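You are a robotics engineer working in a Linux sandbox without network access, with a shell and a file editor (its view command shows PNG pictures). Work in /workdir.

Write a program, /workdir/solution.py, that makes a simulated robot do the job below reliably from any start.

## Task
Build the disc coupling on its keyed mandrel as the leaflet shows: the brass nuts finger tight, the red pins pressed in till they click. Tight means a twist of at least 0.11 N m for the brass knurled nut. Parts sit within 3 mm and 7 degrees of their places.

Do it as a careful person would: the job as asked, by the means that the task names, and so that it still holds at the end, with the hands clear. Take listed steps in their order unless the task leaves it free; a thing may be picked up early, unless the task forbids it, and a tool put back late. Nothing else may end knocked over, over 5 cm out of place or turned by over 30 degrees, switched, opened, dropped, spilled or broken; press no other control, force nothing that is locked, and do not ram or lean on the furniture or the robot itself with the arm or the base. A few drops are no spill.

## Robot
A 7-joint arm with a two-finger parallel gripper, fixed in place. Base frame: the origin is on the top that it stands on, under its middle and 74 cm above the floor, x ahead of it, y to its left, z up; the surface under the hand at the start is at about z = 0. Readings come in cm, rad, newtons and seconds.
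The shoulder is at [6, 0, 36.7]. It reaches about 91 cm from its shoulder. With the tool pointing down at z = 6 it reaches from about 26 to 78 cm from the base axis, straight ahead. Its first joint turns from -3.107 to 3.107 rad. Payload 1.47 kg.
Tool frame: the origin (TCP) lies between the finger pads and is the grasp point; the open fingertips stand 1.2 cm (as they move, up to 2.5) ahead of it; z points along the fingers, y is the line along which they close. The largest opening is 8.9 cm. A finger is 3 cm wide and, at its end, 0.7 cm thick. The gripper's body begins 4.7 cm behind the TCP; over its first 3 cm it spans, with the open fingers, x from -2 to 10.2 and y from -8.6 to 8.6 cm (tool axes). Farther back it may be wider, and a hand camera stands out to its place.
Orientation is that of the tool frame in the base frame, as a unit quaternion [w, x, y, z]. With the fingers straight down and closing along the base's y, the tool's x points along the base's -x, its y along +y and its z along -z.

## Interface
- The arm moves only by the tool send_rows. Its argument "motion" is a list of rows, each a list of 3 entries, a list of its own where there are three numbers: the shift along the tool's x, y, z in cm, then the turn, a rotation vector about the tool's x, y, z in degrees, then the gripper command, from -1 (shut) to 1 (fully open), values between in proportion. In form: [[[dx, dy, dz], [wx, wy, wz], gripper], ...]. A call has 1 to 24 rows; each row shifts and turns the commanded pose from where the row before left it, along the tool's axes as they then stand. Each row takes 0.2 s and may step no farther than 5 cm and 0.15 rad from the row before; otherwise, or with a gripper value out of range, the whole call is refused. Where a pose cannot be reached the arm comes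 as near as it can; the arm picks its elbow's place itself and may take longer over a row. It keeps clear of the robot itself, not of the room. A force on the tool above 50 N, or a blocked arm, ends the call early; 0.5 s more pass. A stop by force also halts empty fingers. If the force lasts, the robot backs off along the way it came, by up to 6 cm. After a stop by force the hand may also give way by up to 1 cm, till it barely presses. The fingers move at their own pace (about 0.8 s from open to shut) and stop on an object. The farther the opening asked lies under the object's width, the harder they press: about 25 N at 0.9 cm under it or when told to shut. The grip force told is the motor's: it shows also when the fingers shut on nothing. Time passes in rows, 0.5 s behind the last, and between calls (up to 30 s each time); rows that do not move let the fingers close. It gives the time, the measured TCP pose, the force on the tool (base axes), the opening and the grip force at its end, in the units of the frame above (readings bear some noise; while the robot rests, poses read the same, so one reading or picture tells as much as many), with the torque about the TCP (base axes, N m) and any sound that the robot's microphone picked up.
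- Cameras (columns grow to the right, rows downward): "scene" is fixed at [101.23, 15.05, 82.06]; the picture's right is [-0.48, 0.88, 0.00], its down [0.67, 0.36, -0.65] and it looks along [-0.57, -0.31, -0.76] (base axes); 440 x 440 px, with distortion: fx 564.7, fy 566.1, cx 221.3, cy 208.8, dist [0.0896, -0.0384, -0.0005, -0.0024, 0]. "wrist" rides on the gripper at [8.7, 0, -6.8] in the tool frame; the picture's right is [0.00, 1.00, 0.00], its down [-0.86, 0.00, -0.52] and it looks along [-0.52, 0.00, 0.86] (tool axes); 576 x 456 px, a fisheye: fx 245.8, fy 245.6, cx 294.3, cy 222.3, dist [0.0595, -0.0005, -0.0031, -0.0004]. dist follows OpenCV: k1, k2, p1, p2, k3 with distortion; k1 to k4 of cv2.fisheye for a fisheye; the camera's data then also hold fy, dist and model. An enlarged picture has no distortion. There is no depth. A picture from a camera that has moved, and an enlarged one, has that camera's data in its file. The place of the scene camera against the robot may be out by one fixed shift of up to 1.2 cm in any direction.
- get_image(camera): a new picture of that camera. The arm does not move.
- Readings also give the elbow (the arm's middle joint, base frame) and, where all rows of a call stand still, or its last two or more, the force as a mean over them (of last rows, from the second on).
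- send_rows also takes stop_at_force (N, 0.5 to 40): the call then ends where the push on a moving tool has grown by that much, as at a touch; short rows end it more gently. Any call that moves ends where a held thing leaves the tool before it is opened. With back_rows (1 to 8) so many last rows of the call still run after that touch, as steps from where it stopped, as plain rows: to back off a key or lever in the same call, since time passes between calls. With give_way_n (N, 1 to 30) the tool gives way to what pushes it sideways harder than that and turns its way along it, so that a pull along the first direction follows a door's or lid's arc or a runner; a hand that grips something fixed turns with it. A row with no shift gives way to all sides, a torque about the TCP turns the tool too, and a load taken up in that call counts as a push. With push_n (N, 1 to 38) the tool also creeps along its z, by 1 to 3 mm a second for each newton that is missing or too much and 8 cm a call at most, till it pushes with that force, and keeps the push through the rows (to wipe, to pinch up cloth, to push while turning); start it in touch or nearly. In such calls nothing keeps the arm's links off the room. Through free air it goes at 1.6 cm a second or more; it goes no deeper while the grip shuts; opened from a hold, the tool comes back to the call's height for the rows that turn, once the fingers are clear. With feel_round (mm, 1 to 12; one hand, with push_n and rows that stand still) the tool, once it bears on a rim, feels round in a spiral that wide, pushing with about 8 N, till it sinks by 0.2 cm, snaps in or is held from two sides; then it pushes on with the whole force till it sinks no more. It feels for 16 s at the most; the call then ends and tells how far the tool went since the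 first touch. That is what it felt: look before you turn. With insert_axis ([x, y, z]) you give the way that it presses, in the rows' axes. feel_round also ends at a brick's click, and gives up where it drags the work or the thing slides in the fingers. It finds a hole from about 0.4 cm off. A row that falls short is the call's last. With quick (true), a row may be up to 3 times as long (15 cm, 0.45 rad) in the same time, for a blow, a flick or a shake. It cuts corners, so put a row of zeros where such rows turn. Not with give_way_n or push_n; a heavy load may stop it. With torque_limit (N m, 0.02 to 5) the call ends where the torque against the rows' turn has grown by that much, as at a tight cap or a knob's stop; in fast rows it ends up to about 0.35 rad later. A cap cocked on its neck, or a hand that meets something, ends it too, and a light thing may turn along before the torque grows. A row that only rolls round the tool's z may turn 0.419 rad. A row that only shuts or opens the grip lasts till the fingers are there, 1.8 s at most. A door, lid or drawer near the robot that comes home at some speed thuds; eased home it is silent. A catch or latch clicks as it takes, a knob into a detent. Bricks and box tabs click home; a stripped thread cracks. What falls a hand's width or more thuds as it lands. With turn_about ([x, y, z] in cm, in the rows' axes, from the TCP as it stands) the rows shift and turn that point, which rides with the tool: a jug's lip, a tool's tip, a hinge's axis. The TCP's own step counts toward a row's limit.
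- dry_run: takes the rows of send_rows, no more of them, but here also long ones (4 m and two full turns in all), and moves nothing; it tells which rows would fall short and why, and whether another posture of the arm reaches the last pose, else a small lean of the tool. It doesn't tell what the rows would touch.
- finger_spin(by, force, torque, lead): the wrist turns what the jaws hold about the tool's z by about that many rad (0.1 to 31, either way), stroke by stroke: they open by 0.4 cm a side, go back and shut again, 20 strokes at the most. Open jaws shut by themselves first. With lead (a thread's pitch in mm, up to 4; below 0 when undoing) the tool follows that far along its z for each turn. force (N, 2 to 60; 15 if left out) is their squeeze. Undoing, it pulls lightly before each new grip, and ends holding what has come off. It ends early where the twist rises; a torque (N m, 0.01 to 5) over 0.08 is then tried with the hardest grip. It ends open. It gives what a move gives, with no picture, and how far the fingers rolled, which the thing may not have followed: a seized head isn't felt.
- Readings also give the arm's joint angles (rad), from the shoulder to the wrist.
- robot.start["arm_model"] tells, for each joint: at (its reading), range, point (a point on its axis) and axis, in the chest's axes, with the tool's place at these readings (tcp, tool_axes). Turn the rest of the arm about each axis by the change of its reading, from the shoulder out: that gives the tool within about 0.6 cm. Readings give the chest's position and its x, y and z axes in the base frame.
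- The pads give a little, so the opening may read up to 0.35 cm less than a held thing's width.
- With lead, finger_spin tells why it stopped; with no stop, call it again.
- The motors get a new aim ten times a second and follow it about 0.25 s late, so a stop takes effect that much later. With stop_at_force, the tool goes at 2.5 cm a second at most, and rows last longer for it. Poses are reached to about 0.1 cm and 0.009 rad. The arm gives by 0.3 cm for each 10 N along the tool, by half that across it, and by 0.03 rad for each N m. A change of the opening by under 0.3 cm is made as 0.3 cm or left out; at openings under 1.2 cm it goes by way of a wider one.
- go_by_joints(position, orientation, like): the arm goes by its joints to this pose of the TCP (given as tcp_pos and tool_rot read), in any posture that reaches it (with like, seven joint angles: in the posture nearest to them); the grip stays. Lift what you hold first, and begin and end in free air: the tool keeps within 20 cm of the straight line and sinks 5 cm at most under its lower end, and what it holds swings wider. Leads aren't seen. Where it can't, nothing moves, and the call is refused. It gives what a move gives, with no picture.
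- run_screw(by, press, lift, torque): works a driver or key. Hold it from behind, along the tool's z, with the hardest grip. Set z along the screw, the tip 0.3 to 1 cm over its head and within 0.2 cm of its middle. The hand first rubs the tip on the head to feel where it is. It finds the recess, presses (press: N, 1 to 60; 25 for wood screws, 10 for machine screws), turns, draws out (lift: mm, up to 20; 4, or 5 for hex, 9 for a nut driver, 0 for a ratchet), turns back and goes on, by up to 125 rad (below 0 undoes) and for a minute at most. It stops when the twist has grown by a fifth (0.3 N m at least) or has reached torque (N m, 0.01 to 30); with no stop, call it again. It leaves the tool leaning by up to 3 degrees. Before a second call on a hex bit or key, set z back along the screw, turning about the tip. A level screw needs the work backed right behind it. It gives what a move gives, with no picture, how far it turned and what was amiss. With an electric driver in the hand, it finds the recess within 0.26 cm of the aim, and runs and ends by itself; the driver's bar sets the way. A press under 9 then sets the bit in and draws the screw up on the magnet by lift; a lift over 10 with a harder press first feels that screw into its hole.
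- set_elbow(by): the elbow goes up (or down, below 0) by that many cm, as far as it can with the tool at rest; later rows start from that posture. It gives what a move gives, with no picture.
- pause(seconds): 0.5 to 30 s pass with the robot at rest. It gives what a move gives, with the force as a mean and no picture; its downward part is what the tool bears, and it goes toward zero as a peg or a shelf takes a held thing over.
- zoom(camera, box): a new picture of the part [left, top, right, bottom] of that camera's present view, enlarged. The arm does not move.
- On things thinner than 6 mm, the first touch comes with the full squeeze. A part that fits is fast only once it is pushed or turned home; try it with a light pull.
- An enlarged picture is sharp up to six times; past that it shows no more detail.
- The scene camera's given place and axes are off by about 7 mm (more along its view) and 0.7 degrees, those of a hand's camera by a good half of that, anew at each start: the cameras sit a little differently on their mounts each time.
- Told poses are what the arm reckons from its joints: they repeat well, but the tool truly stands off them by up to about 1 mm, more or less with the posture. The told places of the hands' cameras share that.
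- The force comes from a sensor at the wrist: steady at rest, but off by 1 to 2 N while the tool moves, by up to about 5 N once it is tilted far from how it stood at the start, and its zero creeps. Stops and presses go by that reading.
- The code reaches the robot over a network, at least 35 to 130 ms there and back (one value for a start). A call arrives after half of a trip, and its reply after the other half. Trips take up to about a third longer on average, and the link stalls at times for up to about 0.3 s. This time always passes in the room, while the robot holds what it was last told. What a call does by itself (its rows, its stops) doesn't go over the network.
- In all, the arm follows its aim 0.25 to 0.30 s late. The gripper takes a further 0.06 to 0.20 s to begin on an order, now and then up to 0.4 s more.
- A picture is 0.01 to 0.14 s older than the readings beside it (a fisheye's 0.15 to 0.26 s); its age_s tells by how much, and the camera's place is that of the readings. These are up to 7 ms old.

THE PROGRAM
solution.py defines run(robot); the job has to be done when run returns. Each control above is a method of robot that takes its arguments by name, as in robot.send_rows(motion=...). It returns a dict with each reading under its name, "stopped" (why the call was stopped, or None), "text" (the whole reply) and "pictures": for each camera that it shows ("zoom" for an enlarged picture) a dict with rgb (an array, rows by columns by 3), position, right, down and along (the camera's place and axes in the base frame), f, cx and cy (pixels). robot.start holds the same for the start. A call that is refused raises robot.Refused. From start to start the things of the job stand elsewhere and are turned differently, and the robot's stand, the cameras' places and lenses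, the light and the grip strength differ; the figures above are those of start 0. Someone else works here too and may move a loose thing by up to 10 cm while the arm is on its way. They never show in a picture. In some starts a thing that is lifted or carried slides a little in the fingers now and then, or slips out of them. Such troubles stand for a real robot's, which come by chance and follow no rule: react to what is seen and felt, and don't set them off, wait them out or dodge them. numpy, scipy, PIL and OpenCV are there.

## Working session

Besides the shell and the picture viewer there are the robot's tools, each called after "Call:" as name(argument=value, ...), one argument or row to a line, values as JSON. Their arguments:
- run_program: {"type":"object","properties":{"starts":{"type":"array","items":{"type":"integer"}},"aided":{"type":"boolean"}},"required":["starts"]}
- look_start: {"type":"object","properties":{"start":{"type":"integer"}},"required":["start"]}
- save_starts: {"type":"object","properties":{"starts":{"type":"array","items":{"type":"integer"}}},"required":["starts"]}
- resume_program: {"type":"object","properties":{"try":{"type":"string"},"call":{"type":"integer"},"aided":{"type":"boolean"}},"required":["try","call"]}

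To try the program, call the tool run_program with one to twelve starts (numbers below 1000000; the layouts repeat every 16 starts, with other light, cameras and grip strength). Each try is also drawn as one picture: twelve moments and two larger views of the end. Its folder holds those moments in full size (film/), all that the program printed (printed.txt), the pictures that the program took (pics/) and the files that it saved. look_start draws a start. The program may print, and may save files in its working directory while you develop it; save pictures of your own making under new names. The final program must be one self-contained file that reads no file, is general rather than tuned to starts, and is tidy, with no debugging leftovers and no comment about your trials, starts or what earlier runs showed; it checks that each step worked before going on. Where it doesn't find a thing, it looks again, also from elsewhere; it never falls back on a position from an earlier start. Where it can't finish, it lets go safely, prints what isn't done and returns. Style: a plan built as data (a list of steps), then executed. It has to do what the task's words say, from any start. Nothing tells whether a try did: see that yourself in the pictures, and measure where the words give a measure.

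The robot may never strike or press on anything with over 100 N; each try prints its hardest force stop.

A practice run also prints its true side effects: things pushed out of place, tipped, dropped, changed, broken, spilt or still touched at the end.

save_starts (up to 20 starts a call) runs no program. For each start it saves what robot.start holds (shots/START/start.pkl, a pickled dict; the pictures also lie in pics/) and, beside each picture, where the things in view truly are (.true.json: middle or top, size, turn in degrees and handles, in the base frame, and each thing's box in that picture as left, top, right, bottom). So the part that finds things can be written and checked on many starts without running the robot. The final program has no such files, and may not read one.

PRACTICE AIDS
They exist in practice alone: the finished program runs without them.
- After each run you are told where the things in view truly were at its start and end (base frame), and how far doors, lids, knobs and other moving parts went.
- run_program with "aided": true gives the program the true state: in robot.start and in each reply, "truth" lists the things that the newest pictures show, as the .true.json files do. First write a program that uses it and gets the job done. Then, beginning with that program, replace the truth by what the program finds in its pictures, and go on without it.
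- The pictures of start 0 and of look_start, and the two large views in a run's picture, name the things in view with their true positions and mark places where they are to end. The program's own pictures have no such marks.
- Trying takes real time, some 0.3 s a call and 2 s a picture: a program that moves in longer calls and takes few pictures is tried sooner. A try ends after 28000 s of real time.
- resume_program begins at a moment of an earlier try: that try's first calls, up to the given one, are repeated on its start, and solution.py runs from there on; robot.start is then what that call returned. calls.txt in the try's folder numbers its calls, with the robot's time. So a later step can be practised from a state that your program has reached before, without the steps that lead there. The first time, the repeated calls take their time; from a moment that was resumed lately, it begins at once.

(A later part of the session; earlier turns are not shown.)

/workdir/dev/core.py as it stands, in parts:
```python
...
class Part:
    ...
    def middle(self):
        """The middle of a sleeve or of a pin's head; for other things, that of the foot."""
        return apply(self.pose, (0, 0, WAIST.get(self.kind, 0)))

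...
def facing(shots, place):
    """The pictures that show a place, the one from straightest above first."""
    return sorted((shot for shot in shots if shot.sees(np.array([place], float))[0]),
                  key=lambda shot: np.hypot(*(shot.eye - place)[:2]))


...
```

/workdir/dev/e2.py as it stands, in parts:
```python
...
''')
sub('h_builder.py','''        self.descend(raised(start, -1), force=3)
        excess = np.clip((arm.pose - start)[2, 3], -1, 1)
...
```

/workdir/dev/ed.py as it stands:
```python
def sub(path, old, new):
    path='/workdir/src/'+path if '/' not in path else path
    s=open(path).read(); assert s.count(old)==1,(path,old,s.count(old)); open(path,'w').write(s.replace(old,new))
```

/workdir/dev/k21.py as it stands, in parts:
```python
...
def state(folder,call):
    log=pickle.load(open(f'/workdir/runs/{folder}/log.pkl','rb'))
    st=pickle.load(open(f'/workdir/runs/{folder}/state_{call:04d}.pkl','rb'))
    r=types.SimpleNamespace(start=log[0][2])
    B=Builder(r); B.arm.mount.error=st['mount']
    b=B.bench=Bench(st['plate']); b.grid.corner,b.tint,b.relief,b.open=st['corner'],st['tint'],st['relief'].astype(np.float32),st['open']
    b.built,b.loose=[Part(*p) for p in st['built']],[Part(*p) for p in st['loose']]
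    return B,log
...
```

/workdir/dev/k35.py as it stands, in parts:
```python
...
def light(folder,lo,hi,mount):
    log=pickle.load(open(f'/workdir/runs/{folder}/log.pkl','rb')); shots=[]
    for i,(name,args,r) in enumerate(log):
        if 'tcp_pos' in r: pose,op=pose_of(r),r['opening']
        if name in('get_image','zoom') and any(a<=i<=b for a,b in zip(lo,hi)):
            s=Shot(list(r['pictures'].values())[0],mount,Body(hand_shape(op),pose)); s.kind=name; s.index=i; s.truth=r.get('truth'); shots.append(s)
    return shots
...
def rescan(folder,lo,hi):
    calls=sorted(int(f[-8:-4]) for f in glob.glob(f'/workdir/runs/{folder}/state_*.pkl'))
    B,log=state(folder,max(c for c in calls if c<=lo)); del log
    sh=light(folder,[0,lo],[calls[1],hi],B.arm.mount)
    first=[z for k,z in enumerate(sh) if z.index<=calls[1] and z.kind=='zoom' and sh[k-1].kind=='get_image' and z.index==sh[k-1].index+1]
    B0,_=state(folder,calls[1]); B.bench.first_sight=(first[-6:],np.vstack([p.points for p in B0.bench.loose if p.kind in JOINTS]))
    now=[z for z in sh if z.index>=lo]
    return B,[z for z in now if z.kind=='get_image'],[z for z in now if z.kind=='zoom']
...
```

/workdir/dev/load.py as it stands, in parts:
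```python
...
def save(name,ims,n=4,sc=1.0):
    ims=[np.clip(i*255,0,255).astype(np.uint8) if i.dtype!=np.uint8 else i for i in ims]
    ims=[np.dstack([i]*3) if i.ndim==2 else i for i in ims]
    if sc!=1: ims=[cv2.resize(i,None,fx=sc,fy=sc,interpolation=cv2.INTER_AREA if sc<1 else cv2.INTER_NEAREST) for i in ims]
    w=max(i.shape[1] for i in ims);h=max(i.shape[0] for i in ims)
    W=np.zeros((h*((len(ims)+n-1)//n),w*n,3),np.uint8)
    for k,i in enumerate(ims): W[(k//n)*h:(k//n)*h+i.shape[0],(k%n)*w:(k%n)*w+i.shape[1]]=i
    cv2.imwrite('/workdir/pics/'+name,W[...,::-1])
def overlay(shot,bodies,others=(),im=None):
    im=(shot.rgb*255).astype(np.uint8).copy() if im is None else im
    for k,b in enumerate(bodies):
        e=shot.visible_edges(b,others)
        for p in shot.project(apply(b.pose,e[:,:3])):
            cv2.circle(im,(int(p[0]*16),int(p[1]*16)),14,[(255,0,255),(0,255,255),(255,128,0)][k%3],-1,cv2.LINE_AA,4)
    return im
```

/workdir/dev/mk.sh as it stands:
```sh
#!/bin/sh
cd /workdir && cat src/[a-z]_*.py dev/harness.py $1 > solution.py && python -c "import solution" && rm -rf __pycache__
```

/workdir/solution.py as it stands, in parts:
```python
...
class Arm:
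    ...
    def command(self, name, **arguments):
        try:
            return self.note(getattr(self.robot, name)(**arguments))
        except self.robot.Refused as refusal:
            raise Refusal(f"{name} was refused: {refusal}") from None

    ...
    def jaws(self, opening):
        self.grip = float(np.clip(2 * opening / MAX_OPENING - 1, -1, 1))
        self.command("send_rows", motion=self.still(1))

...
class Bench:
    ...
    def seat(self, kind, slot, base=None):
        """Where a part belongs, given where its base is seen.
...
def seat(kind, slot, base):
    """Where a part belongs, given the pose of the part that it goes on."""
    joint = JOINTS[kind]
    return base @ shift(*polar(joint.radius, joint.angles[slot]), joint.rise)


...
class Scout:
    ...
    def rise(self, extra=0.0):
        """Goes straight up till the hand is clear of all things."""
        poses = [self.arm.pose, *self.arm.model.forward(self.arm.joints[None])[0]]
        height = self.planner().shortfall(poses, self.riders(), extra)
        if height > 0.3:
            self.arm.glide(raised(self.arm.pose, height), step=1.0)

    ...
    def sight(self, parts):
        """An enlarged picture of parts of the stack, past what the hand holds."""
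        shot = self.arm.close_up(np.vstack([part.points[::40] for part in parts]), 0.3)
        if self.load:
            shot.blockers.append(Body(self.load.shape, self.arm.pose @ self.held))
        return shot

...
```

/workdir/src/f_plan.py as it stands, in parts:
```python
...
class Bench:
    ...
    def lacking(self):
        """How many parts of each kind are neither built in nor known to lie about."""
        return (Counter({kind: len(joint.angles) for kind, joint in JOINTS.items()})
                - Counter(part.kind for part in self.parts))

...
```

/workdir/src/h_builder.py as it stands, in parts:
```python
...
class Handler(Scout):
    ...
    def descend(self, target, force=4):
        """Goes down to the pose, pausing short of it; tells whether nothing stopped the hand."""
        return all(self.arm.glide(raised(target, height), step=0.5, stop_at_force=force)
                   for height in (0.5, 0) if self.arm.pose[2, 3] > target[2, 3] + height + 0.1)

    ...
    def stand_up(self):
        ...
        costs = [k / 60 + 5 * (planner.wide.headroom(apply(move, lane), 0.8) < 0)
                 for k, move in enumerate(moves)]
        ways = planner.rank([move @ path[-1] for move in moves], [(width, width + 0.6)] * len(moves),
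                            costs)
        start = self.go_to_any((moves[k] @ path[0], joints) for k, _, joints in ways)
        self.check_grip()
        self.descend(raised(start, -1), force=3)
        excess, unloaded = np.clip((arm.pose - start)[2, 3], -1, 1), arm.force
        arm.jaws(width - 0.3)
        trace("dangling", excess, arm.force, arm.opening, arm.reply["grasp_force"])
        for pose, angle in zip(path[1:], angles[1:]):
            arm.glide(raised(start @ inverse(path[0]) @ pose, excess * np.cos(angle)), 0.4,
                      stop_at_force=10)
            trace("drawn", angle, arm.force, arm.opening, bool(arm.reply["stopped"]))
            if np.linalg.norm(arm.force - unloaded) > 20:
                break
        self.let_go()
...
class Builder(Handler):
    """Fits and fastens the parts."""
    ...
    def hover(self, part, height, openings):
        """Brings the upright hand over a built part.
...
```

Call:
run_program(
  starts=[8,12],
  aided=true,
)

```text
start 8: the program ran to its end; ended at 548 s after 346 calls; force stops 0; side effects: none; picture: runs/023_start8/film.png
truly, at the start (base frame, cm): studded hub middle [57.2, -12.8, 2.5], turned 134.0 degrees; bushed flex ring middle [52.6, -40.5, 0.7], turned -123.0 degrees; drilled hub middle [27.3, -15.6, 1.4], turned 41.0 degrees; spacer bush middle [39.4, -25.9, 0.5], turned 102.0 degrees; spacer bush middle [33.1, -11.8, 0.5], turned 46.0 degrees; spacer bush middle [46.0, 3.3, 0.5], turned 179.0 degrees; brass knurled nut middle [34.9, -27.7, 0.8], turned -55.0 degrees; red drive pin middle [36.4, 2.8, 0.7], turned -100.0 degrees; brass knurled nut middle [52.3, -24.8, 0.8], turned 179.0 degrees; red drive pin middle [40.8, -13.0, 1.2], turned -141.0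 degrees; brass knurled nut middle [40.9, -1.2, 0.8], turned -150.0 degrees; red drive pin middle [20.4, -7.3, 0.7], turned 107.0 degrees; leaflet middle [24.6, -38.7, 13.3], turned 130.0 degrees; nut block middle [59.2, -27.8, 0.5], turned 135.0 degrees; cylinder barrel middle [66.6, -35.2, 3.2], turned 135.0 degrees; blue wiper ring middle [68.7, -45.8, 0.5], turned -45.0 degrees
truly, at the end (base frame, cm): studded hub middle [59.1, -0.9, 2.5], turned -89.0 degrees; bushed flex ring middle [52.6, -40.5, 0.7], turned -123.0 degrees; drilled hub middle [58.5, -18.9, 1.4], turned 15.0 degrees; spacer bush middle [39.4, -25.9, 0.5], turned 102.0 degrees; spacer bush middle [33.1, -11.8, 0.5], turned 46.0 degrees; spacer bush middle [46.0, 3.3, 0.5], turned 179.0 degrees; brass knurled nut middle [34.9, -27.7, 0.8], turned -55.0 degrees; red drive pin middle [36.4, 2.8, 0.7], turned -100.0 degrees; brass knurled nut middle [52.3, -24.8, 0.8], turned 179.0 degrees; red drive pin middle [40.8, -13.0, 1.2], turned -141.0 degrees; brass knurled nut middle [40.9, -1.2, 0.8], turned -150.0 degrees; red drive pin middle [20.4, -7.3, 0.7], turned 107.0 degrees; nut block middle [59.2, -27.8, 0.5], turned 135.0 degrees; cylinder barrel middle [66.6, -35.2, 3.2], turned 135.0 degrees; leaflet middle [24.6, -38.7, 13.3], turned 130.0 degrees; blue wiper ring middle [68.7, -45.8, 0.5], turned -45.0 degrees
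right studded hub: the hub has been stood up and has to be found anew
cpu 200.7 calls 347

start 12: the program ran to its end; ended at 378 s after 264 calls; force stops 0; side effects: none; picture: runs/023_start12/film.png
truly, at the start (base frame, cm): studded hub middle [54.3, 13.6, 2.5], turned -115.0 degrees; bushed flex ring middle [57.4, -1.7, 0.7], turned -43.0 degrees; drilled hub middle [30.1, 17.5, 1.4], turned 172.0 degrees; spacer bush middle [24.8, -1.0, 0.5], turned -110.0 degrees; spacer bush middle [31.2, -1.1, 0.5], turned 50.0 degrees; spacer bush middle [26.1, 8.8, 0.5], turned -42.0 degrees; brass knurled nut middle [46.1, 5.6, 0.8], turned 77.0 degrees; red drive pin middle [18.4, 23.2, 0.7], turned -148.0 degrees; brass knurled nut middle [56.6, 30.2, 0.8], turned -104.0 degrees; red drive pin middle [27.2, -6.6, 0.7], turned -159.0 degrees; brass knurled nut middle [36.4, 4.9, 0.8], turned -160.0 degrees; red drive pin middle [39.8, 24.8, 0.7], turned 58.0 degrees; pin block middle [18.5, 12.2, 1.2], turned 180.0 degrees; nut block middle [66.5, 12.2, 0.5], turned -180.0 degrees
truly, at the end (base frame, cm): studded hub middle [58.7, 21.3, 2.5], turned -125.0 degrees; bushed flex ring middle [57.4, -1.7, 0.7], turned -43.0 degrees; drilled hub middle [34.4, 30.6, 1.4], turned 179.0 degrees; spacer bush middle [24.8, -1.0, 0.5], turned -110.0 degrees; spacer bush middle [31.2, -1.1, 0.5], turned 50.0 degrees; spacer bush middle [26.1, 8.8, 0.5], turned -42.0 degrees; brass knurled nut middle [46.1, 5.6, 0.8], turned 77.0 degrees; red drive pin middle [18.4, 23.2, 0.7], turned -148.0 degrees; brass knurled nut middle [56.6, 30.2, 0.8], turned -104.0 degrees; red drive pin middle [27.2, -6.6, 0.7], turned -159.0 degrees; brass knurled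 nut middle [36.4, 4.9, 0.8], turned -160.0 degrees; red drive pin middle [39.8, 24.8, 0.7], turned 58.0 degrees; nut block middle [66.5, 12.2, 0.5], turned 180.0 degrees; leaflet middle [50.2, -21.7, 13.3], turned -175.0 degrees; cylinder barrel middle [77.0, 12.2, 3.2], turned -180.0 degrees; blue wiper ring middle [86.0, 6.2, 0.5], turned 0.0 degrees
cpu 123.0 calls 265
```

```bash
cd /workdir; grep -h -E "DROPPED|STANCE|dangling|drawn|shut|HEARD" runs/023_start*/trace.txt | cut -c1-80 | head -60
```

```text
50 shut 7.00 7.04 [0.46 -0.39 0.05]
58 DROPPED studded hub
87 STANCE studded hub 0
95 shut 7.00 7.04 [0.21 -0.31 -0.07]
103 DROPPED studded hub
132 STANCE studded hub 0
140 shut 3.76 3.80 [-0.14 0.12 2.00]
148 DROPPED drilled hub
176 STANCE drilled hub 0
184 shut 7.00 7.04 [0.13 -0.03 -0.19]
192 DROPPED studded hub
220 STANCE studded hub 0
228 shut 3.79 3.80 [0.67 -0.02 0.21]
236 DROPPED drilled hub
264 STANCE drilled hub 0
56 shut 7.01 7.04 [0.51 0.09 -0.20]
64 DROPPED studded hub
93 STANCE studded hub 0
101 shut 7.01 7.04 [0.12 -0.09 -0.13]
109 DROPPED studded hub
138 STANCE studded hub 0
146 shut 3.75 3.80 [-0.08 0.14 0.75]
155 DROPPED drilled hub
183 STANCE drilled hub 0
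191 shut 7.01 7.04 [-0.01 -0.10 0.43]
199 DROPPED studded hub
243 STANCE studded hub 62.70
251 shut 2.01 2.25 [-0.50 0.23 0.30]
261 dangling 0.12 [-0.08 0.26 -0.43] 2.01 1.10
262 drawn 0.17 [-0.10 -0.10 -0.30] 2.01 False
263 drawn 0.35 [-0.20 0.20 -1.20] 2.01 False
264 drawn 0.52 [-0.60 0.50 1.50] 2.01 False
265 drawn 0.70 [-0.20 0.10 0.30] 2.01 False
266 drawn 0.87 [-0.50 0.50 -0.80] 2.01 False
267 drawn 1.05 [-0.20 0.30 0.10] 1.92 False
268 drawn 1.22 [-0.30 0.00 -0.50] 1.92 False
269 drawn 1.40 [0.10 0.40 -0.50] 1.92 False
270 drawn 1.57 [0.00 0.80 4.30] 1.95 False
300 STANCE studded hub 0
308 shut 3.75 3.80 [-0.16 -0.02 0.12]
316 DROPPED drilled hub
346 STANCE drilled hub 0
```

```bash
cd /workdir/dev; python - <<'E'
from ed import sub
sub('h_builder.py','arm.jaws(width - 0.3)','arm.jaws(arm.opening - 0.2)')
E
cat > t12.py <<'E'


_withdraw = Builder.withdraw


def _yaw_near(robot, place):
    t = robot.log[-1][2].get("truth") or []
    t = t.get("things", []) if isinstance(t, dict) else t
    t = [x for x in t if "knurled" in x["name"] and np.hypot(*(np.array(x["centre"][:2]) - place[:2])) < 1.5]
    return (t[0]["yaw"], t[0]["centre"][2]) if t else None


def _checked(self):
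    _withdraw(self)
    if len(self.bench.built) == 12:
        out, arm = [], self.arm
        nut = [p for p in self.bench.built if p.kind == "brass nut"][0]
        with suppress(Setback):
            self.rise()
            arm.jaws(2.6)
            place = self.bench.seat(nut.kind, nut.slot)
            out.append("skipped")
            home = self.hover(nut, 0.85, (2.6, 1.6))
            before = _yaw_near(arm.robot, nut.middle)
            self.descend(home)
            text = arm.command("finger_spin", by=1.0, force=15, torque=0.125, lead=1.0)["text"]
            arm.aimed = arm.pose
            arm.jaws(2.6)
            self.rise()
            self.sight([nut])
            out = [before, _yaw_near(arm.robot, nut.middle), text[text.find("fingers rolled"):][:160]]
        print("NUTCHECK", out)
        _withdraw(self)


Builder.withdraw = _checked
E
cat > strip.py <<'E'
"""Builds the final, self-contained solution.py from src/ without the trace calls."""
import ast, glob, sys
src = ''.join(open(f).read() for f in sorted(glob.glob('/workdir/src/[a-z]_*.py')))
drop = set()
for node in ast.walk(ast.parse(src)):
    if isinstance(node, ast.Expr) and isinstance(node.value, ast.Call) and getattr(node.value.func, 'id', '') == 'trace':
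        drop |= set(range(node.lineno, node.end_lineno + 1))
out = ''.join(l for k, l in enumerate(src.splitlines(True), 1) if k not in drop)
ast.parse(out); assert 'trace' not in out
open(sys.argv[1] if len(sys.argv) > 1 else '/workdir/solution.py', 'w').write(out)
for k, l in enumerate(out.splitlines(), 1):
    if len(l) > 100: print('long', k, len(l), l.strip()[:60])
print(len(out.splitlines()), 'lines')
E
python strip.py /tmp/clean.py; cd ..; sh dev/mk.sh dev/t12.py
```

```text
long 1410 102 if all(arrived & (abs(postures[:, 2]) < ELBOW_ASIDE)) and se
long 1463 101 for cell in grid.peaks(score * (room > 3.5), 0, 6, 8) for an
long 1594 101 "brass nut": Joint("studded hub", BOLT_CIRCLE, STUD_SIDE, RI
long 1970 101 usable = planner.rank([move @ again for move in moves], [(1.
long 2019 101 ways = planner.rank([move @ path[-1] for move in moves], [(w
long 2133 102 pose = self.go_to_any((place @ like @ inverse(self.held), jo
2321 lines
```

Call:
run_program(
  starts=[100,111,96,98,102,107,110,104],
  aided=true,
)

```text
start 100: the program ran to its end; ended at 1843 s after 798 calls; force stops 0; side effects: none; picture: runs/024_start100/film.png
truly, at the start (base frame, cm): studded hub middle [41.2, -44.6, 2.5], turned 132.0 degrees; bushed flex ring middle [46.5, -62.7, 0.7], turned -113.0 degrees; drilled hub middle [38.1, -12.5, 1.4], turned -117.0 degrees; spacer bush middle [49.6, -42.3, 0.5], turned -160.0 degrees; spacer bush middle [28.9, -28.0, 0.5], turned 147.0 degrees; spacer bush middle [48.2, -35.6, 0.5], turned 42.0 degrees; brass knurled nut middle [56.7, -29.2, 0.8], turned -12.0 degrees; red drive pin middle [43.2, -19.1, 0.7], turned 137.0 degrees; brass knurled nut middle [32.5, -38.5, 0.8], turned 103.0 degrees; red drive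 pin middle [27.5, -44.6, 0.7], turned -145.0 degrees; brass knurled nut middle [25.3, -17.6, 0.8], turned 25.0 degrees; red drive pin middle [24.3, -41.1, 0.7], turned -66.0 degrees; leaflet middle [7.7, -48.8, 13.3], turned 143.0 degrees; pin block middle [18.2, -15.1, 1.2], turned 135.0 degrees
truly, at the end (base frame, cm): studded hub middle [36.2, -30.9, 3.5], turned 133.0 degrees; bushed flex ring middle [36.9, -30.3, 5.4], turned -108.0 degrees; drilled hub middle [37.6, -29.6, 7.5], turned 132.0 degrees; spacer bush middle [34.1, -32.9, 4.3], turned 138.0 degrees; spacer bush middle [40.6, -31.4, 4.3], turned 40.0 degrees; brass knurled nut middle [34.1, -32.8, 5.9], turned -120.0 degrees; red drive pin middle [39.7, -27.7, 6.6], turned 2.0 degrees; brass knurled nut middle [40.5, -31.4, 5.9], turned 133.0 degrees; red drive pin middle [33.3, -29.1, 6.6], turned -110.0 degrees; brass knurled nut middle [36.1, -26.5, 5.9], turned -71.0 degrees; red drive pin middle [37.7, -34.0, 6.6], turned -56.0 degrees; pin block middle [18.1, -15.0, 1.2], turned 136.0 degrees; leaflet middle [7.7, -48.8, 13.3], turned 143.0 degrees; nut block middle [52.1, -49.0, 0.5], turned 135.0 degrees; cylinder barrel middle [59.5, -56.4, 3.2], turned 135.0 degrees
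start brass nut 3: the arm was stopped on its way: the held thing left the tool; the commanded pose is now the measured one
start brass nut 3: the arm was stopped on its way: the held thing left the tool; the commanded pose is now the measured one
start brass nut 3: the brass nut has slipped out of the fingers
start brass nut 3: the brass nut has been turned over and has to be found anew
insert red pin 3: the arm was stopped on its way: the held thing left the tool; the commanded pose is now the measured one
NUTCHECK ['skipped']
cpu 279.4 calls 799

start 111: the program ran to its end; ended at 1556 s after 780 calls; force stops 0; side effects: none; picture: runs/024_start111/film.png
truly, at the start (base frame, cm): studded hub middle [16.6, -34.7, 2.5], turned -165.0 degrees; bushed flex ring middle [34.2, -38.0, 0.7], turned 81.0 degrees; drilled hub middle [10.0, -56.1, 1.4], turned 2.0 degrees; spacer bush middle [22.2, -64.2, 0.5], turned -101.0 degrees; spacer bush middle [27.8, -59.3, 0.5], turned 56.0 degrees; spacer bush middle [25.8, -47.7, 0.5], turned -12.0 degrees; brass knurled nut middle [25.6, -40.0, 0.8], turned 15.0 degrees; red drive pin middle [38.0, -65.3, 0.7], turned 93.0 degrees; brass knurled nut middle [9.8, -23.6, 0.8], turned 157.0 degrees; red drive pin middle [29.8, -48.2, 0.7], turned 126.0 degrees; brass knurled nut middle [1.9, -27.5, 0.8], turned -130.0 degrees; red drive pin middle [18.8, -52.8, 1.3], turned -96.0 degrees; nut block middle [22.8, -23.5, 0.5], turned -90.0 degrees; cylinder barrel middle [22.8, -13.0, 3.2], turned -90.0 degrees; front cap middle [19.2, -4.5, 1.6], turned -102.0 degrees; blue wiper ring middle [28.8, -4.0, 0.5], turned 90.0 degrees
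truly, at the end (base frame, cm): studded hub middle [21.3, -47.5, 3.5], turned -89.0 degrees; bushed flex ring middle [20.3, -47.5, 5.4], turned 30.0 degrees; drilled hub middle [19.4, -47.5, 7.5], turned -89.0 degrees; brass knurled nut middle [24.1, -47.5, 5.9], turned 75.0 degrees; red drive pin middle [16.5, -47.5, 6.6], turned -117.0 degrees; brass knurled nut middle [18.4, -44.2, 5.9], turned 141.0 degrees; red drive pin middle [22.3, -50.8, 6.6], turned -68.0 degrees; brass knurled nut middle [18.5, -50.8, 5.9], turned -158.0 degrees; red drive pin middle [18.8, -52.8, 1.3], turned -96.0 degrees; nut block middle [22.8, -23.5, 0.5], turned -90.0 degrees; cylinder barrel middle [22.8, -13.0, 3.2], turned -90.0 degrees; leaflet middle [55.9, -46.7, 13.3], turned -85.0 degrees; blue wiper ring middle [28.8, -4.0, 0.5], turned 90.0 degrees; front cap middle [19.2, -4.5, 1.6], turned -102.0 degrees
insert red pin 1: the arm was stopped on its way: the held thing left the tool; the commanded pose is now the measured one
insert red pin 3: no red pin can be taken hold of
insert red pin 3: no red pin can be taken hold of
insert red pin 3: no red pin can be taken hold of
insert red pin 3: no red pin can be taken hold of
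insert red pin 3: no red pin can be taken hold of
insert red pin 3: no red pin can be taken hold of
insert red pin 3: no red pin can be taken hold of
insert red pin 3: no red pin can be taken hold of
insert red pin 3: no red pin can be taken hold of
Not done: insert red pin 3, press red pin 3
cpu 313.0 calls 781

start 96: the program ran to its end; ended at 1477 s after 644 calls; force stops 0; side effects: none; picture: runs/024_start96/film.png
truly, at the start (base frame, cm): studded hub middle [63.6, -8.5, 2.5], turned 88.0 degrees; bushed flex ring middle [57.0, -25.6, 0.7], turned -80.0 degrees; drilled hub middle [47.5, -6.1, 1.4], turned 27.0 degrees; spacer bush middle [42.7, -32.2, 0.5], turned 118.0 degrees; spacer bush middle [44.6, 3.2, 0.5], turned -95.0 degrees; spacer bush middle [42.3, -21.0, 0.5], turned 80.0 degrees; brass knurled nut middle [76.4, -12.6, 0.8], turned -104.0 degrees; red drive pin middle [32.2, -26.3, 0.7], turned 155.0 degrees; brass knurled nut middle [70.0, -35.3, 0.8], turned 101.0 degrees; red drive pin middle [25.3, -21.2, 0.7], turned 12.0 degrees; brass knurled nut middle [56.0, -3.0, 0.8], turned -37.0 degrees; red drive pin middle [37.1, -23.4, 0.7], turned 121.0 degrees; leaflet middle [38.2, -49.0, 13.3], turned -174.0 degrees; pin block middle [23.2, -28.3, 1.2], turned -170.0 degrees
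truly, at the end (base frame, cm): studded hub middle [47.4, -16.3, 3.5], turned 177.0 degrees; bushed flex ring middle [47.5, -15.3, 5.4], turned -63.0 degrees; drilled hub middle [47.5, -14.4, 7.5], turned 177.0 degrees; spacer bush middle [50.9, -13.7, 4.3], turned 69.0 degrees; spacer bush middle [47.3, -19.1, 4.3], turned -160.0 degrees; brass knurled nut middle [50.9, -13.6, 5.9], turned -96.0 degrees; red drive pin middle [50.6, -17.4, 6.6], turned 38.0 degrees; brass knurled nut middle [44.3, -13.2, 5.9], turned 112.0 degrees; red drive pin middle [44.1, -17.0, 6.6], turned -179.0 degrees; brass knurled nut middle [47.3, -19.1, 5.9], turned -127.0 degrees; red drive pin middle [47.7, -11.5, 6.6], turned 69.0 degrees; pin block middle [23.2, -28.3, 1.2], turned -170.0 degrees; nut block middle [71.5, -17.8, 0.5], turned -180.0 degrees; leaflet middle [38.2, -49.0, 13.3], turned -174.0 degrees; cylinder barrel middle [82.0, -17.8, 3.2], turned -180.0 degrees
insert red pin 2: the fingers did not close on the red pin
NUTCHECK ['skipped']
cpu 158.3 calls 645

start 98: the program ran to its end; ended at 1430 s after 540 calls; force stops 0; side effects: none; picture: runs/024_start98/film.png
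truly, at the start (base frame, cm): studded hub middle [43.8, -28.0, 2.5], turned 48.0 degrees; bushed flex ring middle [39.1, -47.8, 0.7], turned -23.0 degrees; drilled hub middle [27.7, -14.1, 1.4], turned -140.0 degrees; spacer bush middle [47.0, -19.5, 0.5], turned 64.0 degrees; spacer bush middle [24.9, -27.9, 0.5], turned -75.0 degrees; spacer bush middle [33.0, -18.3, 0.5], turned -111.0 degrees; brass knurled nut middle [23.0, -39.7, 0.8], turned -128.0 degrees; red drive pin middle [43.0, -6.9, 0.7], turned 125.0 degrees; brass knurled nut middle [63.9, -34.1, 0.8], turned -142.0 degrees; red drive pin middle [30.2, -40.0, 0.7], turned -64.0 degrees; brass knurled nut middle [32.5, -31.0, 0.8], turned 148.0 degrees; red drive pin middle [24.1, -23.4, 0.7], turned 57.0 degrees; leaflet middle [16.0, -53.2, 13.3], turned 139.0 degrees; nut block middle [52.1, -41.9, 0.5], turned 135.0 degrees; cylinder barrel middle [59.6, -49.3, 3.2], turned 135.0 degrees
truly, at the end (base frame, cm): studded hub middle [36.2, -23.8, 3.5], turned 133.0 degrees; bushed flex ring middle [36.9, -23.2, 5.4], turned 12.0 degrees; drilled hub middle [37.6, -22.5, 7.5], turned 132.0 degrees; spacer bush middle [36.1, -19.4, 4.3], turned 50.0 degrees; spacer bush middle [34.2, -25.8, 4.3], turned -56.0 degrees; brass knurled nut middle [36.1, -19.5, 5.9], turned 147.0 degrees; red drive pin middle [37.8, -26.9, 6.6], turned -63.0 degrees; brass knurled nut middle [34.1, -25.8, 5.9], turned -100.0 degrees; red drive pin middle [39.7, -20.6, 6.6], turned 14.0 degrees; brass knurled nut middle [40.6, -24.3, 5.9], turned -176.0 degrees; red drive pin middle [33.3, -22.0, 6.6], turned -164.0 degrees; pin block middle [18.2, -8.0, 1.2], turned 135.0 degrees; nut block middle [52.1, -41.9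, 0.5], turned 135.0 degrees; leaflet middle [16.0, -53.2, 13.3], turned 139.0 degrees; cylinder barrel middle [59.6, -49.3, 3.2], turned 135.0 degrees
NUTCHECK ['skipped']
cpu 117.9 calls 541

start 102: the program ran to its end; ended at 1242 s after 573 calls; force stops 0; side effects: none; picture: runs/024_start102/film.png
truly, at the start (base frame, cm): studded hub middle [36.9, 63.5, 2.5], turned -175.0 degrees; bushed flex ring middle [12.5, 53.3, 0.7], turned -57.0 degrees; drilled hub middle [19.0, 70.6, 1.4], turned 59.0 degrees; spacer bush middle [25.0, 63.5, 0.5], turned -154.0 degrees; spacer bush middle [30.2, 46.3, 0.5], turned -133.0 degrees; spacer bush middle [19.1, 46.0, 0.5], turned -93.0 degrees; brass knurled nut middle [23.7, 41.7, 0.8], turned 176.0 degrees; red drive pin middle [32.3, 73.1, 0.7], turned -5.0 degrees; brass knurled nut middle [-7.4, 57.3, 0.8], turned 124.0 degrees; red drive pin middle [7.3, 65.9, 0.7], turned 93.0 degrees; brass knurled nut middle [19.1, 34.4, 0.8], turned 6.0 degrees; red drive pin middle [50.2, 67.4, 0.7], turned -65.0 degrees; cylinder barrel middle [0.1, 32.4, 3.2], turned 45.0 degrees; nut block middle [7.6, 39.8, 0.5], turned 45.0 degrees; blue wiper ring middle [-10.5, 30.3, 0.5], turned -135.0 degrees; front cap middle [-3.3, 23.8, 1.6], turned 33.0 degrees
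truly, at the end (base frame, cm): studded hub middle [25.6, 55.7, 3.5], turned 44.0 degrees; bushed flex ring middle [26.3, 55.0, 5.4], turned -76.0 degrees; drilled hub middle [27.0, 54.3, 7.5], turned 44.0 degrees; spacer bush middle [23.6, 57.8, 4.3], turned -63.0 degrees; brass knurled nut middle [30.0, 55.9, 5.9], turned 128.0 degrees; red drive pin middle [22.6, 54.1, 6.6], turned 175.0 degrees; brass knurled nut middle [25.2, 51.4, 5.9], turned 67.0 degrees; red drive pin middle [28.9, 52.3, 6.6], turned -20.0 degrees; brass knurled nut middle [23.7, 57.8, 5.9], turned 48.0 degrees; red drive pin middle [27.3, 58.7, 6.6], turned 21.0 degrees; nut block middle [7.6, 39.8, 0.5], turned 45.0 degrees; pin block middle [41.5, 73.8, 1.2], turned 45.0 degrees; cylinder barrel middle [0.1, 32.4, 3.2], turned 45.0 degrees; leaflet middle [6.9, 86.7, 13.3], turned 39.0 degrees; front cap middle [-3.3, 23.8, 1.6], turned 33.0 degrees
NUTCHECK ['skipped']
cpu 141.6 calls 574

start 107: the program ran to its end; ended at 1229 s after 560 calls; force stops 0; side effects: none; picture: runs/024_start107/film.png
truly, at the start (base frame, cm): studded hub middle [51.6, -23.3, 2.5], turned -141.0 degrees; bushed flex ring middle [55.5, -51.8, 0.7], turned -52.0 degrees; drilled hub middle [23.1, -23.0, 1.4], turned 125.0 degrees; spacer bush middle [28.2, -29.8, 0.5], turned -6.0 degrees; spacer bush middle [12.6, -15.6, 0.5], turned 164.0 degrees; spacer bush middle [40.7, -30.1, 0.5], turned -40.0 degrees; brass knurled nut middle [32.1, -25.6, 0.8], turned 159.0 degrees; red drive pin middle [36.9, -36.8, 0.7], turned -136.0 degrees; brass knurled nut middle [53.1, -14.2, 0.8], turned -152.0 degrees; red drive pin middle [33.1, -11.1, 0.7], turned -78.0 degrees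; brass knurled nut middle [45.7, -40.3, 0.8], turned -121.0 degrees; red drive pin middle [18.1, 2.5, 0.7], turned -16.0 degrees; pin block middle [21.7, -4.4, 1.2], turned 135.0 degrees; nut block middle [55.7, -38.4, 0.5], turned 135.0 degrees
truly, at the end (base frame, cm): studded hub middle [39.7, -20.3, 3.5], turned 132.0 degrees; bushed flex ring middle [40.4, -19.6, 5.4], turned -108.0 degrees; drilled hub middle [41.1, -19.0, 7.5], turned 132.0 degrees; spacer bush middle [37.6, -22.2, 4.3], turned 17.0 degrees; brass knurled nut middle [39.7, -15.9, 5.9], turned -130.0 degrees; red drive pin middle [41.2, -23.4, 6.6], turned -52.0 degrees; brass knurled nut middle [44.0, -20.9, 5.9], turned -171.0 degrees; red drive pin middle [43.3, -17.1, 6.6], turned 11.0 degrees; brass knurled nut middle [37.6, -22.2, 5.9], turned -68.0 degrees; red drive pin middle [36.8, -18.4, 6.6], turned -159.0 degrees; pin block middle [21.7, -4.4, 1.2], turned 135.0 degrees; nut block middle [55.7, -38.4, 0.5], turned 135.0 degrees; leaflet middle [22.5, -50.2, 13.3], turned 130.0 degrees; cylinder barrel middle [63.1, -45.8, 3.2], turned 135.0 degrees
truly, parts that move: teal mailer left inner wall turns from 90 (shut) to 0 (open) degrees: 0 at the start, 0 to 0 on the way, 0 at the end; teal mailer left wall top turns from 90 (shut) to 0 (open) degrees: 0 at the start, 0 to 0 on the way, 0 at the end
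NUTCHECK ['skipped']
cpu 123.6 calls 561

start 110: the program ran to its end; ended at 1608 s after 759 calls; force stops 0; side effects: none; picture: runs/024_start110/film.png
truly, at the start (base frame, cm): studded hub middle [31.9, -40.0, 2.5], turned -159.0 degrees; bushed flex ring middle [46.8, -55.9, 0.7], turned 57.0 degrees; drilled hub middle [29.7, -17.5, 1.4], turned 125.0 degrees; spacer bush middle [51.5, -33.7, 0.5], turned 171.0 degrees; spacer bush middle [45.8, -43.3, 0.5], turned -26.0 degrees; spacer bush middle [17.9, -29.9, 0.5], turned 142.0 degrees; brass knurled nut middle [47.9, -37.9, 0.8], turned -150.0 degrees; red drive pin middle [33.0, -28.6, 0.7], turned 32.0 degrees; brass knurled nut middle [44.9, -36.0, 0.8], turned 147.0 degrees; red drive pin middle [47.1, -30.9, 0.7], turned -129.0 degrees; brass knurled nut middle [46.2, -19.6, 0.8], turned 45.0 degrees; red drive pin middle [44.4, -23.5, 1.2], turned 37.0 degrees; leaflet middle [11.5, -46.0, 13.3], turned 138.0 degrees; pin block middle [21.7, -11.5, 1.2], turned 135.0 degrees
truly, at the end (base frame, cm): studded hub middle [39.7, -27.4, 3.5], turned 133.0 degrees; bushed flex ring middle [40.4, -26.8, 5.4], turned 133.0 degrees; drilled hub middle [29.7, -17.5, 1.4], turned 125.0 degrees; spacer bush middle [44.0, -27.9, 4.3], turned 141.0 degrees; spacer bush middle [37.7, -29.4, 4.3], turned 31.0 degrees; brass knurled nut middle [44.1, -27.9, 5.9], turned -152.0 degrees; red drive pin middle [56.9, -24.4, 0.7], turned -27.0 degrees; brass knurled nut middle [24.2, -43.1, 0.8], turned 23.0 degrees; red drive pin middle [55.6, -15.6, 0.7], turned -99.0 degrees; brass knurled nut middle [37.6, -29.3, 5.9], turned 45.0 degrees; red drive pin middle [47.4, -9.3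, 0.7], turned 129.0 degrees; leaflet middle [11.5, -46.0, 13.3], turned 138.0 degrees; nut block middle [55.7, -45.4, 0.5], turned 135.0 degrees; pin block middle [21.7, -11.5, 1.2], turned 135.0 degrees; cylinder barrel middle [63.1, -52.9, 3.2], turned 135.0 degrees
fit spacer bush 2: the spacer bush has slipped out of the fingers
start brass nut 1: the arm was stopped on its way: the held thing left the tool; the commanded pose is now the measured one
start brass nut 1: the fingers did not close on the brass nut
start brass nut 3: no brass nut can be taken hold of
start brass nut 3: no brass nut can be taken hold of
start brass nut 3: no brass nut can be taken hold of
start brass nut 3: no brass nut can be taken hold of
start brass nut 3: no brass nut can be taken hold of
start brass nut 3: no brass nut can be taken hold of
start brass nut 3: no brass nut can be taken hold of
start brass nut 3: no brass nut can be taken hold of
start brass nut 3: no brass nut can be taken hold of
Not done: start brass nut 3, tighten brass nut 3, fit the drilled hub, insert red pin 1, press red pin 1, insert red pin 2, press red pin 2, insert red pin 3, press red pin 3
cpu 476.4 calls 760

start 104: the program ran to its end; ended at 1388 s after 589 calls; force stops 0; side effects: none; picture: runs/024_start104/film.png
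truly, at the start (base frame, cm): studded hub middle [57.2, -12.8, 2.5], turned 134.0 degrees; bushed flex ring middle [52.6, -40.5, 0.7], turned -123.0 degrees; drilled hub middle [27.3, -15.6, 1.4], turned 41.0 degrees; spacer bush middle [39.4, -25.9, 0.5], turned 102.0 degrees; spacer bush middle [33.1, -11.8, 0.5], turned 46.0 degrees; spacer bush middle [46.0, 3.3, 0.5], turned 179.0 degrees; brass knurled nut middle [34.9, -27.7, 0.8], turned -55.0 degrees; red drive pin middle [36.4, 2.8, 0.7], turned -100.0 degrees; brass knurled nut middle [52.3, -24.8, 0.8], turned 179.0 degrees; red drive pin middle [40.8, -13.0, 1.2], turned -141.0 degrees; brass knurled nut middle [40.9, -1.2, 0.8], turned -150.0 degrees; red drive pin middle [20.4, -7.3, 0.7], turned 107.0 degrees; pin block middle [25.2, 6.2, 1.2], turned 135.0 degrees; nut block middle [59.2, -27.8, 0.5], turned 135.0 degrees
truly, at the end (base frame, cm): studded hub middle [43.3, -9.6, 3.5], turned 132.0 degrees; bushed flex ring middle [44.0, -9.0, 5.4], turned -109.0 degrees; drilled hub middle [44.7, -8.4, 7.5], turned 132.0 degrees; spacer bush middle [47.6, -10.2, 4.3], turned 130.0 degrees; spacer bush middle [43.2, -5.3, 4.3], turned 117.0 degrees; brass knurled nut middle [47.6, -10.2, 5.9], turned -105.0 degrees; red drive pin middle [46.8, -6.5, 6.6], turned 39.0 degrees; brass knurled nut middle [43.2, -5.3, 5.9], turned 144.0 degrees; red drive pin middle [44.7, -12.8, 6.6], turned -68.0 degrees; brass knurled nut middle [41.1, -11.5, 5.9], turned -80.0 degrees; red drive pin middle [40.4, -7.8, 6.6], turned 160.0 degrees; pin block middle [25.2, 6.2, 1.2], turned 135.0 degrees; nut block middle [59.2, -27.8, 0.5], turned 135.0 degrees; leaflet middle [24.6, -38.7, 13.3], turned 130.0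 degrees; cylinder barrel middle [66.6, -35.2, 3.2], turned 135.0 degrees
NUTCHECK ['skipped']
cpu 150.4 calls 590
```

```bash
cd /workdir; F='poised|entered|lowered| stack |at grasp| lifted| spin '; grep -v -E "$F" runs/024_start111/trace.txt | sed -E 's/looked again (\{[^}]*\}).*/looked again \1/' | cut -c1-150 | awk '$1<110 || $1>480' | head -70; echo; grep -v -E "$F" runs/024_start110/trace.txt | sed -E 's/looked again (\{[^}]*\}).*/looked again \1/' | cut -c1-150 | awk '$1>330' | head -50
```

```text
0 STEP survey the bench
43 STEP make room round the mandrel
70 looked again {}
70 relocate spacer bush [25.86 -47.54 0.50]
75 pinpoint spacer bush 0.83 [-0.09 -0.05 0.00] 0 0
79 shut 1.36 1.40 [0.20 0.12 -0.01]
87 set down spacer bush [-0.02 -0.05 -0.12] [0.20 -0.30 -0.40] None [6.17 -40.93 2.74]
90 STEP fit the studded hub
90 fetch studded hub 0 0.90
94 pinpoint studded hub 0.76 [0.10 -0.11 0.01] 0 0
98 shut 6.99 7.04 [0.31 -0.17 0.17]
106 held studded hub 0.71 [-0.10 0.02 -0.01 0.002 -0.001 -0.003] 0.67 [-0.02 0.03 -0.10 0.004 0.001 0.018] 6.99
482 held red pin 0.91 [0.01 -0.00 0.02 -0.002 -0.000 0.000] 0.91 [0.01 -0.00 0.02 -0.001 -0.000 0.001] 1.36
490 sighting red pin 0.91 [-0.00 -0.01 0.04 -0.023 0.038 0.000] height 0.94
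490 STEP press red pin 1
498 touch [0.07 -0.02 0.67] [0.30 0.10 0.10] None True
499 HEARD snap
499 press 24 [-0.02 -0.10 -0.05] [0.00 0.00 0.80] snap True
503 sighting red pin 0.66 [0.00 -0.01 -0.86 0.003 0.003 -0.000] height 0.08
503 STEP insert red pin 2
503 relocate red pin [30.48 -48.85 0.70]
508 pinpoint red pin 0.79 [-0.05 -0.05 -0.00] 90 90
512 shut 1.41 1.40 [0.19 0.12 -0.04]
519 set down red pin [-0.04 -0.02 -0.05] [0.40 0.40 -0.40] None [35.75 -43.47 2.59]
522 fetch red pin 1 1.64
529 pinpoint red pin 0.73 [-0.23 -0.13 -0.00] 90 90
533 shut 1.41 1.40 [0.68 -0.25 -0.28]
542 held red pin 0.91 [0.00 0.03 0.06 -0.018 -0.001 -0.001] 0.90 [0.00 0.02 0.06 -0.007 -0.006 -0.022] 1.41
546 held red pin 0.83 [0.00 0.03 0.00 -0.001 -0.002 -0.001] 0.84 [0.00 0.02 0.01 -0.000 -0.009 -0.018] 1.41
554 sighting red pin 0.92 [0.00 -0.00 -0.03 0.009 0.004 -0.000] height 0.87
554 STEP press red pin 2
562 touch [0.04 -0.09 0.58] [-0.20 0.50 4.20] None False
563 HEARD snap
563 press 24 [0.05 -0.05 -0.09] [-0.30 1.20 2.20] snap True
567 sighting red pin 0.69 [0.00 0.00 -0.77 -0.006 -0.008 -0.000] height 0.11
567 STEP insert red pin 3
567 SETBACK no red pin can be taken hold of
594 looked again {}
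594 SETBACK no red pin can be taken hold of
621 looked again {}
621 SETBACK no red pin can be taken hold of
648 looked again {}
648 SETBACK no red pin can be taken hold of
674 looked again {}
674 SETBACK no red pin can be taken hold of
700 looked again {}
700 SETBACK no red pin can be taken hold of
726 looked again {}
726 SETBACK no red pin can be taken hold of
753 looked again {}
753 SETBACK no red pin can be taken hold of
780 looked again {}
780 SETBACK no red pin can be taken hold of

348 fallen brass nut [(np.float64(0.86), 90, [24.3, -43.2, 0.8])]
352 inspected brass nut 1 0.86 90 [24.22 -43.09 0.80]
352 looked again {}
352 fetch brass nut 0 0.20
357 pinpoint brass nut 0.99 [-0.05 0.06 0.00] 0 0
361 shut 0.00 1.60 [0.79 0.17 0.30]
362 SETBACK the fingers did not close on the brass nut
394 fallen brass nut [(np.float64(0.87), 90, [24.2, -43.2, 0.8])]
398 inspected brass nut 1 0.89 90 [24.25 -43.07 0.80]
398 looked again {}
398 fetch brass nut 0 0.30
404 pinpoint brass nut 0.92 [-0.08 -0.00 0.00] 0 0
408 shut 1.60 1.60 [0.54 0.31 0.41]
416 held brass nut 0.98 [0.04 0.00 0.02 0.000 -0.001 0.000] 0.98 [-0.01 0.00 0.06 -0.000 -0.008 0.000] 1.60
420 held brass nut 0.99 [0.03 0.04 0.03 -0.000 -0.001 0.004] 0.99 [-0.01 0.04 0.07 -0.001 -0.008 0.004] 1.60
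427 held brass nut 0.89 [0.16 -0.00 0.02 -0.001 -0.000 -0.000] 0.96 [-0.02 -0.01 0.17 -0.000 -0.041 -0.000] 1.60
435 sighting brass nut 0.73 [-0.00 -0.00 0.02 0.003 0.001 -0.000] height 0.57
435 STEP tighten brass nut 1
446 STOPPED finger_spin the twist at the wrist rose to the torque asked for [37.56, -29.14, 8.2] 2.48
450 sighting brass nut 0.84 [-0.00 0.01 -0.53 -0.007 -0.003 -0.000] height 0.04
450 STEP start brass nut 2
450 fetch brass nut 1 0.71
455 pinpoint brass nut 1.00 [-0.09 0.09 0.00] 0 0
459 shut 1.60 1.60 [0.68 0.24 0.22]
466 held brass nut 1.00 [-0.03 -0.01 -0.00 0.001 -0.001 0.000] 1.00 [-0.01 -0.01 -0.02 0.001 -0.004 0.000] 1.60
470 held brass nut 1.00 [0.04 -0.02 0.00 0.001 -0.001 0.001] 1.00 [0.01 -0.02 0.03 0.000 -0.002 0.001] 1.60
479 sighting brass nut 0.83 [0.00 0.00 0.00 0.001 -0.000 -0.000] height 0.55
479 STEP tighten brass nut 2
490 STOPPED finger_spin the twist at the wrist rose to the torque asked for [44.08, -28.01, 8.03] 2.48
494 sighting brass nut 0.92 [0.01 -0.00 -0.54 0.004 0.006 -0.000] height 0.01
494 STEP start brass nut 3
494 SETBACK no brass nut can be taken hold of
524 fallen brass nut [(np.float64(0.63), 90, [24.2, -43.2, 0.8])]
528 inspected brass nut 1 0.84 90 [24.24 -43.09 0.80]
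528 looked again {}
528 SETBACK no brass nut can be taken hold of
557 fallen brass nut [(np.float64(0.4), 90, [24.3, -43.2, 0.8])]
561 inspected brass nut 1 0.86 90 [24.25 -43.09 0.80]
561 looked again {}
561 SETBACK no brass nut can be taken hold of
590 fallen brass nut [(np.float64(0.16), 90, [24.3, -43.2, 0.8])]
594 inspected brass nut 1 0.87 90 [24.26 -43.08 0.80]
594 looked again {}
594 SETBACK no brass nut can be taken hold of
623 fallen brass nut [(np.float64(-0.07), 90, [24.3, -43.2, 0.8])]
627 inspected brass nut 1 0.85 90 [24.26 -43.09 0.80]
627 looked again {}
627 SETBACK no brass nut can be taken hold of
656 fallen brass nut [(np.float64(-0.34), 90, [24.3, -43.2, 0.8])]
660 inspected brass nut 1 0.87 90 [24.24 -43.11 0.80]
```

```bash
cd /workdir/dev; cat > k48.py <<'E'
from k35 import *
B,log=state('024_start111',sorted(int(f[-8:-4]) for f in glob.glob('/workdir/runs/024_start111/state_*.pkl'))[1]); del log
b=B.bench
print([(p.kind,p.tilt,p.middle.round(1)) for p in b.loose]); print(dict(b.lacking()))
sh=[z for z in light('024_start111',[0],[48],B.arm.mount) if z.kind=='zoom']
pl=np.array([18.8,-52.8,1.3]); ims=[overlay(z,[p.body for p in b.loose if p.kind=='red pin']) for z in sh[-3:]]
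B2,wide,close=rescan('024_start110',490,540); 
n=np.array([24.2,-43.1,.8]); ims+=[z.rgb for z in facing(close,n)[:3]]
save('a.png',[cv2.resize(i,(560,560)) for i in ims],3)
E
python k48.py
```

```text
[('red pin', 90, array([ 30.4, -48.8,   0.7])), ('red pin', 90, array([ 38.7, -65.8,   0.7])), ('red pin', 112, array([ 19.2, -53.4,   0.8])), ('pin block', 0, array([ 22.9, -71.3,   0. ])), ('drilled hub', 0, array([ 10. , -54.9,  -0. ])), ('pin block', 0, array([ 21.9, -23.5,  -0. ])), ('spacer bush', 0, array([ 27.8, -59.1,   0.5])), ('spacer bush', 0, array([ 25.8, -47.5,   0.5])), ('spacer bush', 0, array([ 22.2, -64. ,   0.5])), ('brass nut', 0, array([  9.7, -23.5,   0.8])), ('brass nut', 0, array([  1.8, -27.4,   0.8])), ('spacer bush', 0, array([ 37.8, -38.7,   0.5])), ('brass nut', 0, array([ 25.5, -39.8,   0.8])), ('spacer bush', 0, array([ 32.7, -34.2,   0.5])), ('spacer bush', 0, array([ 31.7, -40.7,   0.5]))]
{'studded hub': 1, 'flex ring': 1}
```

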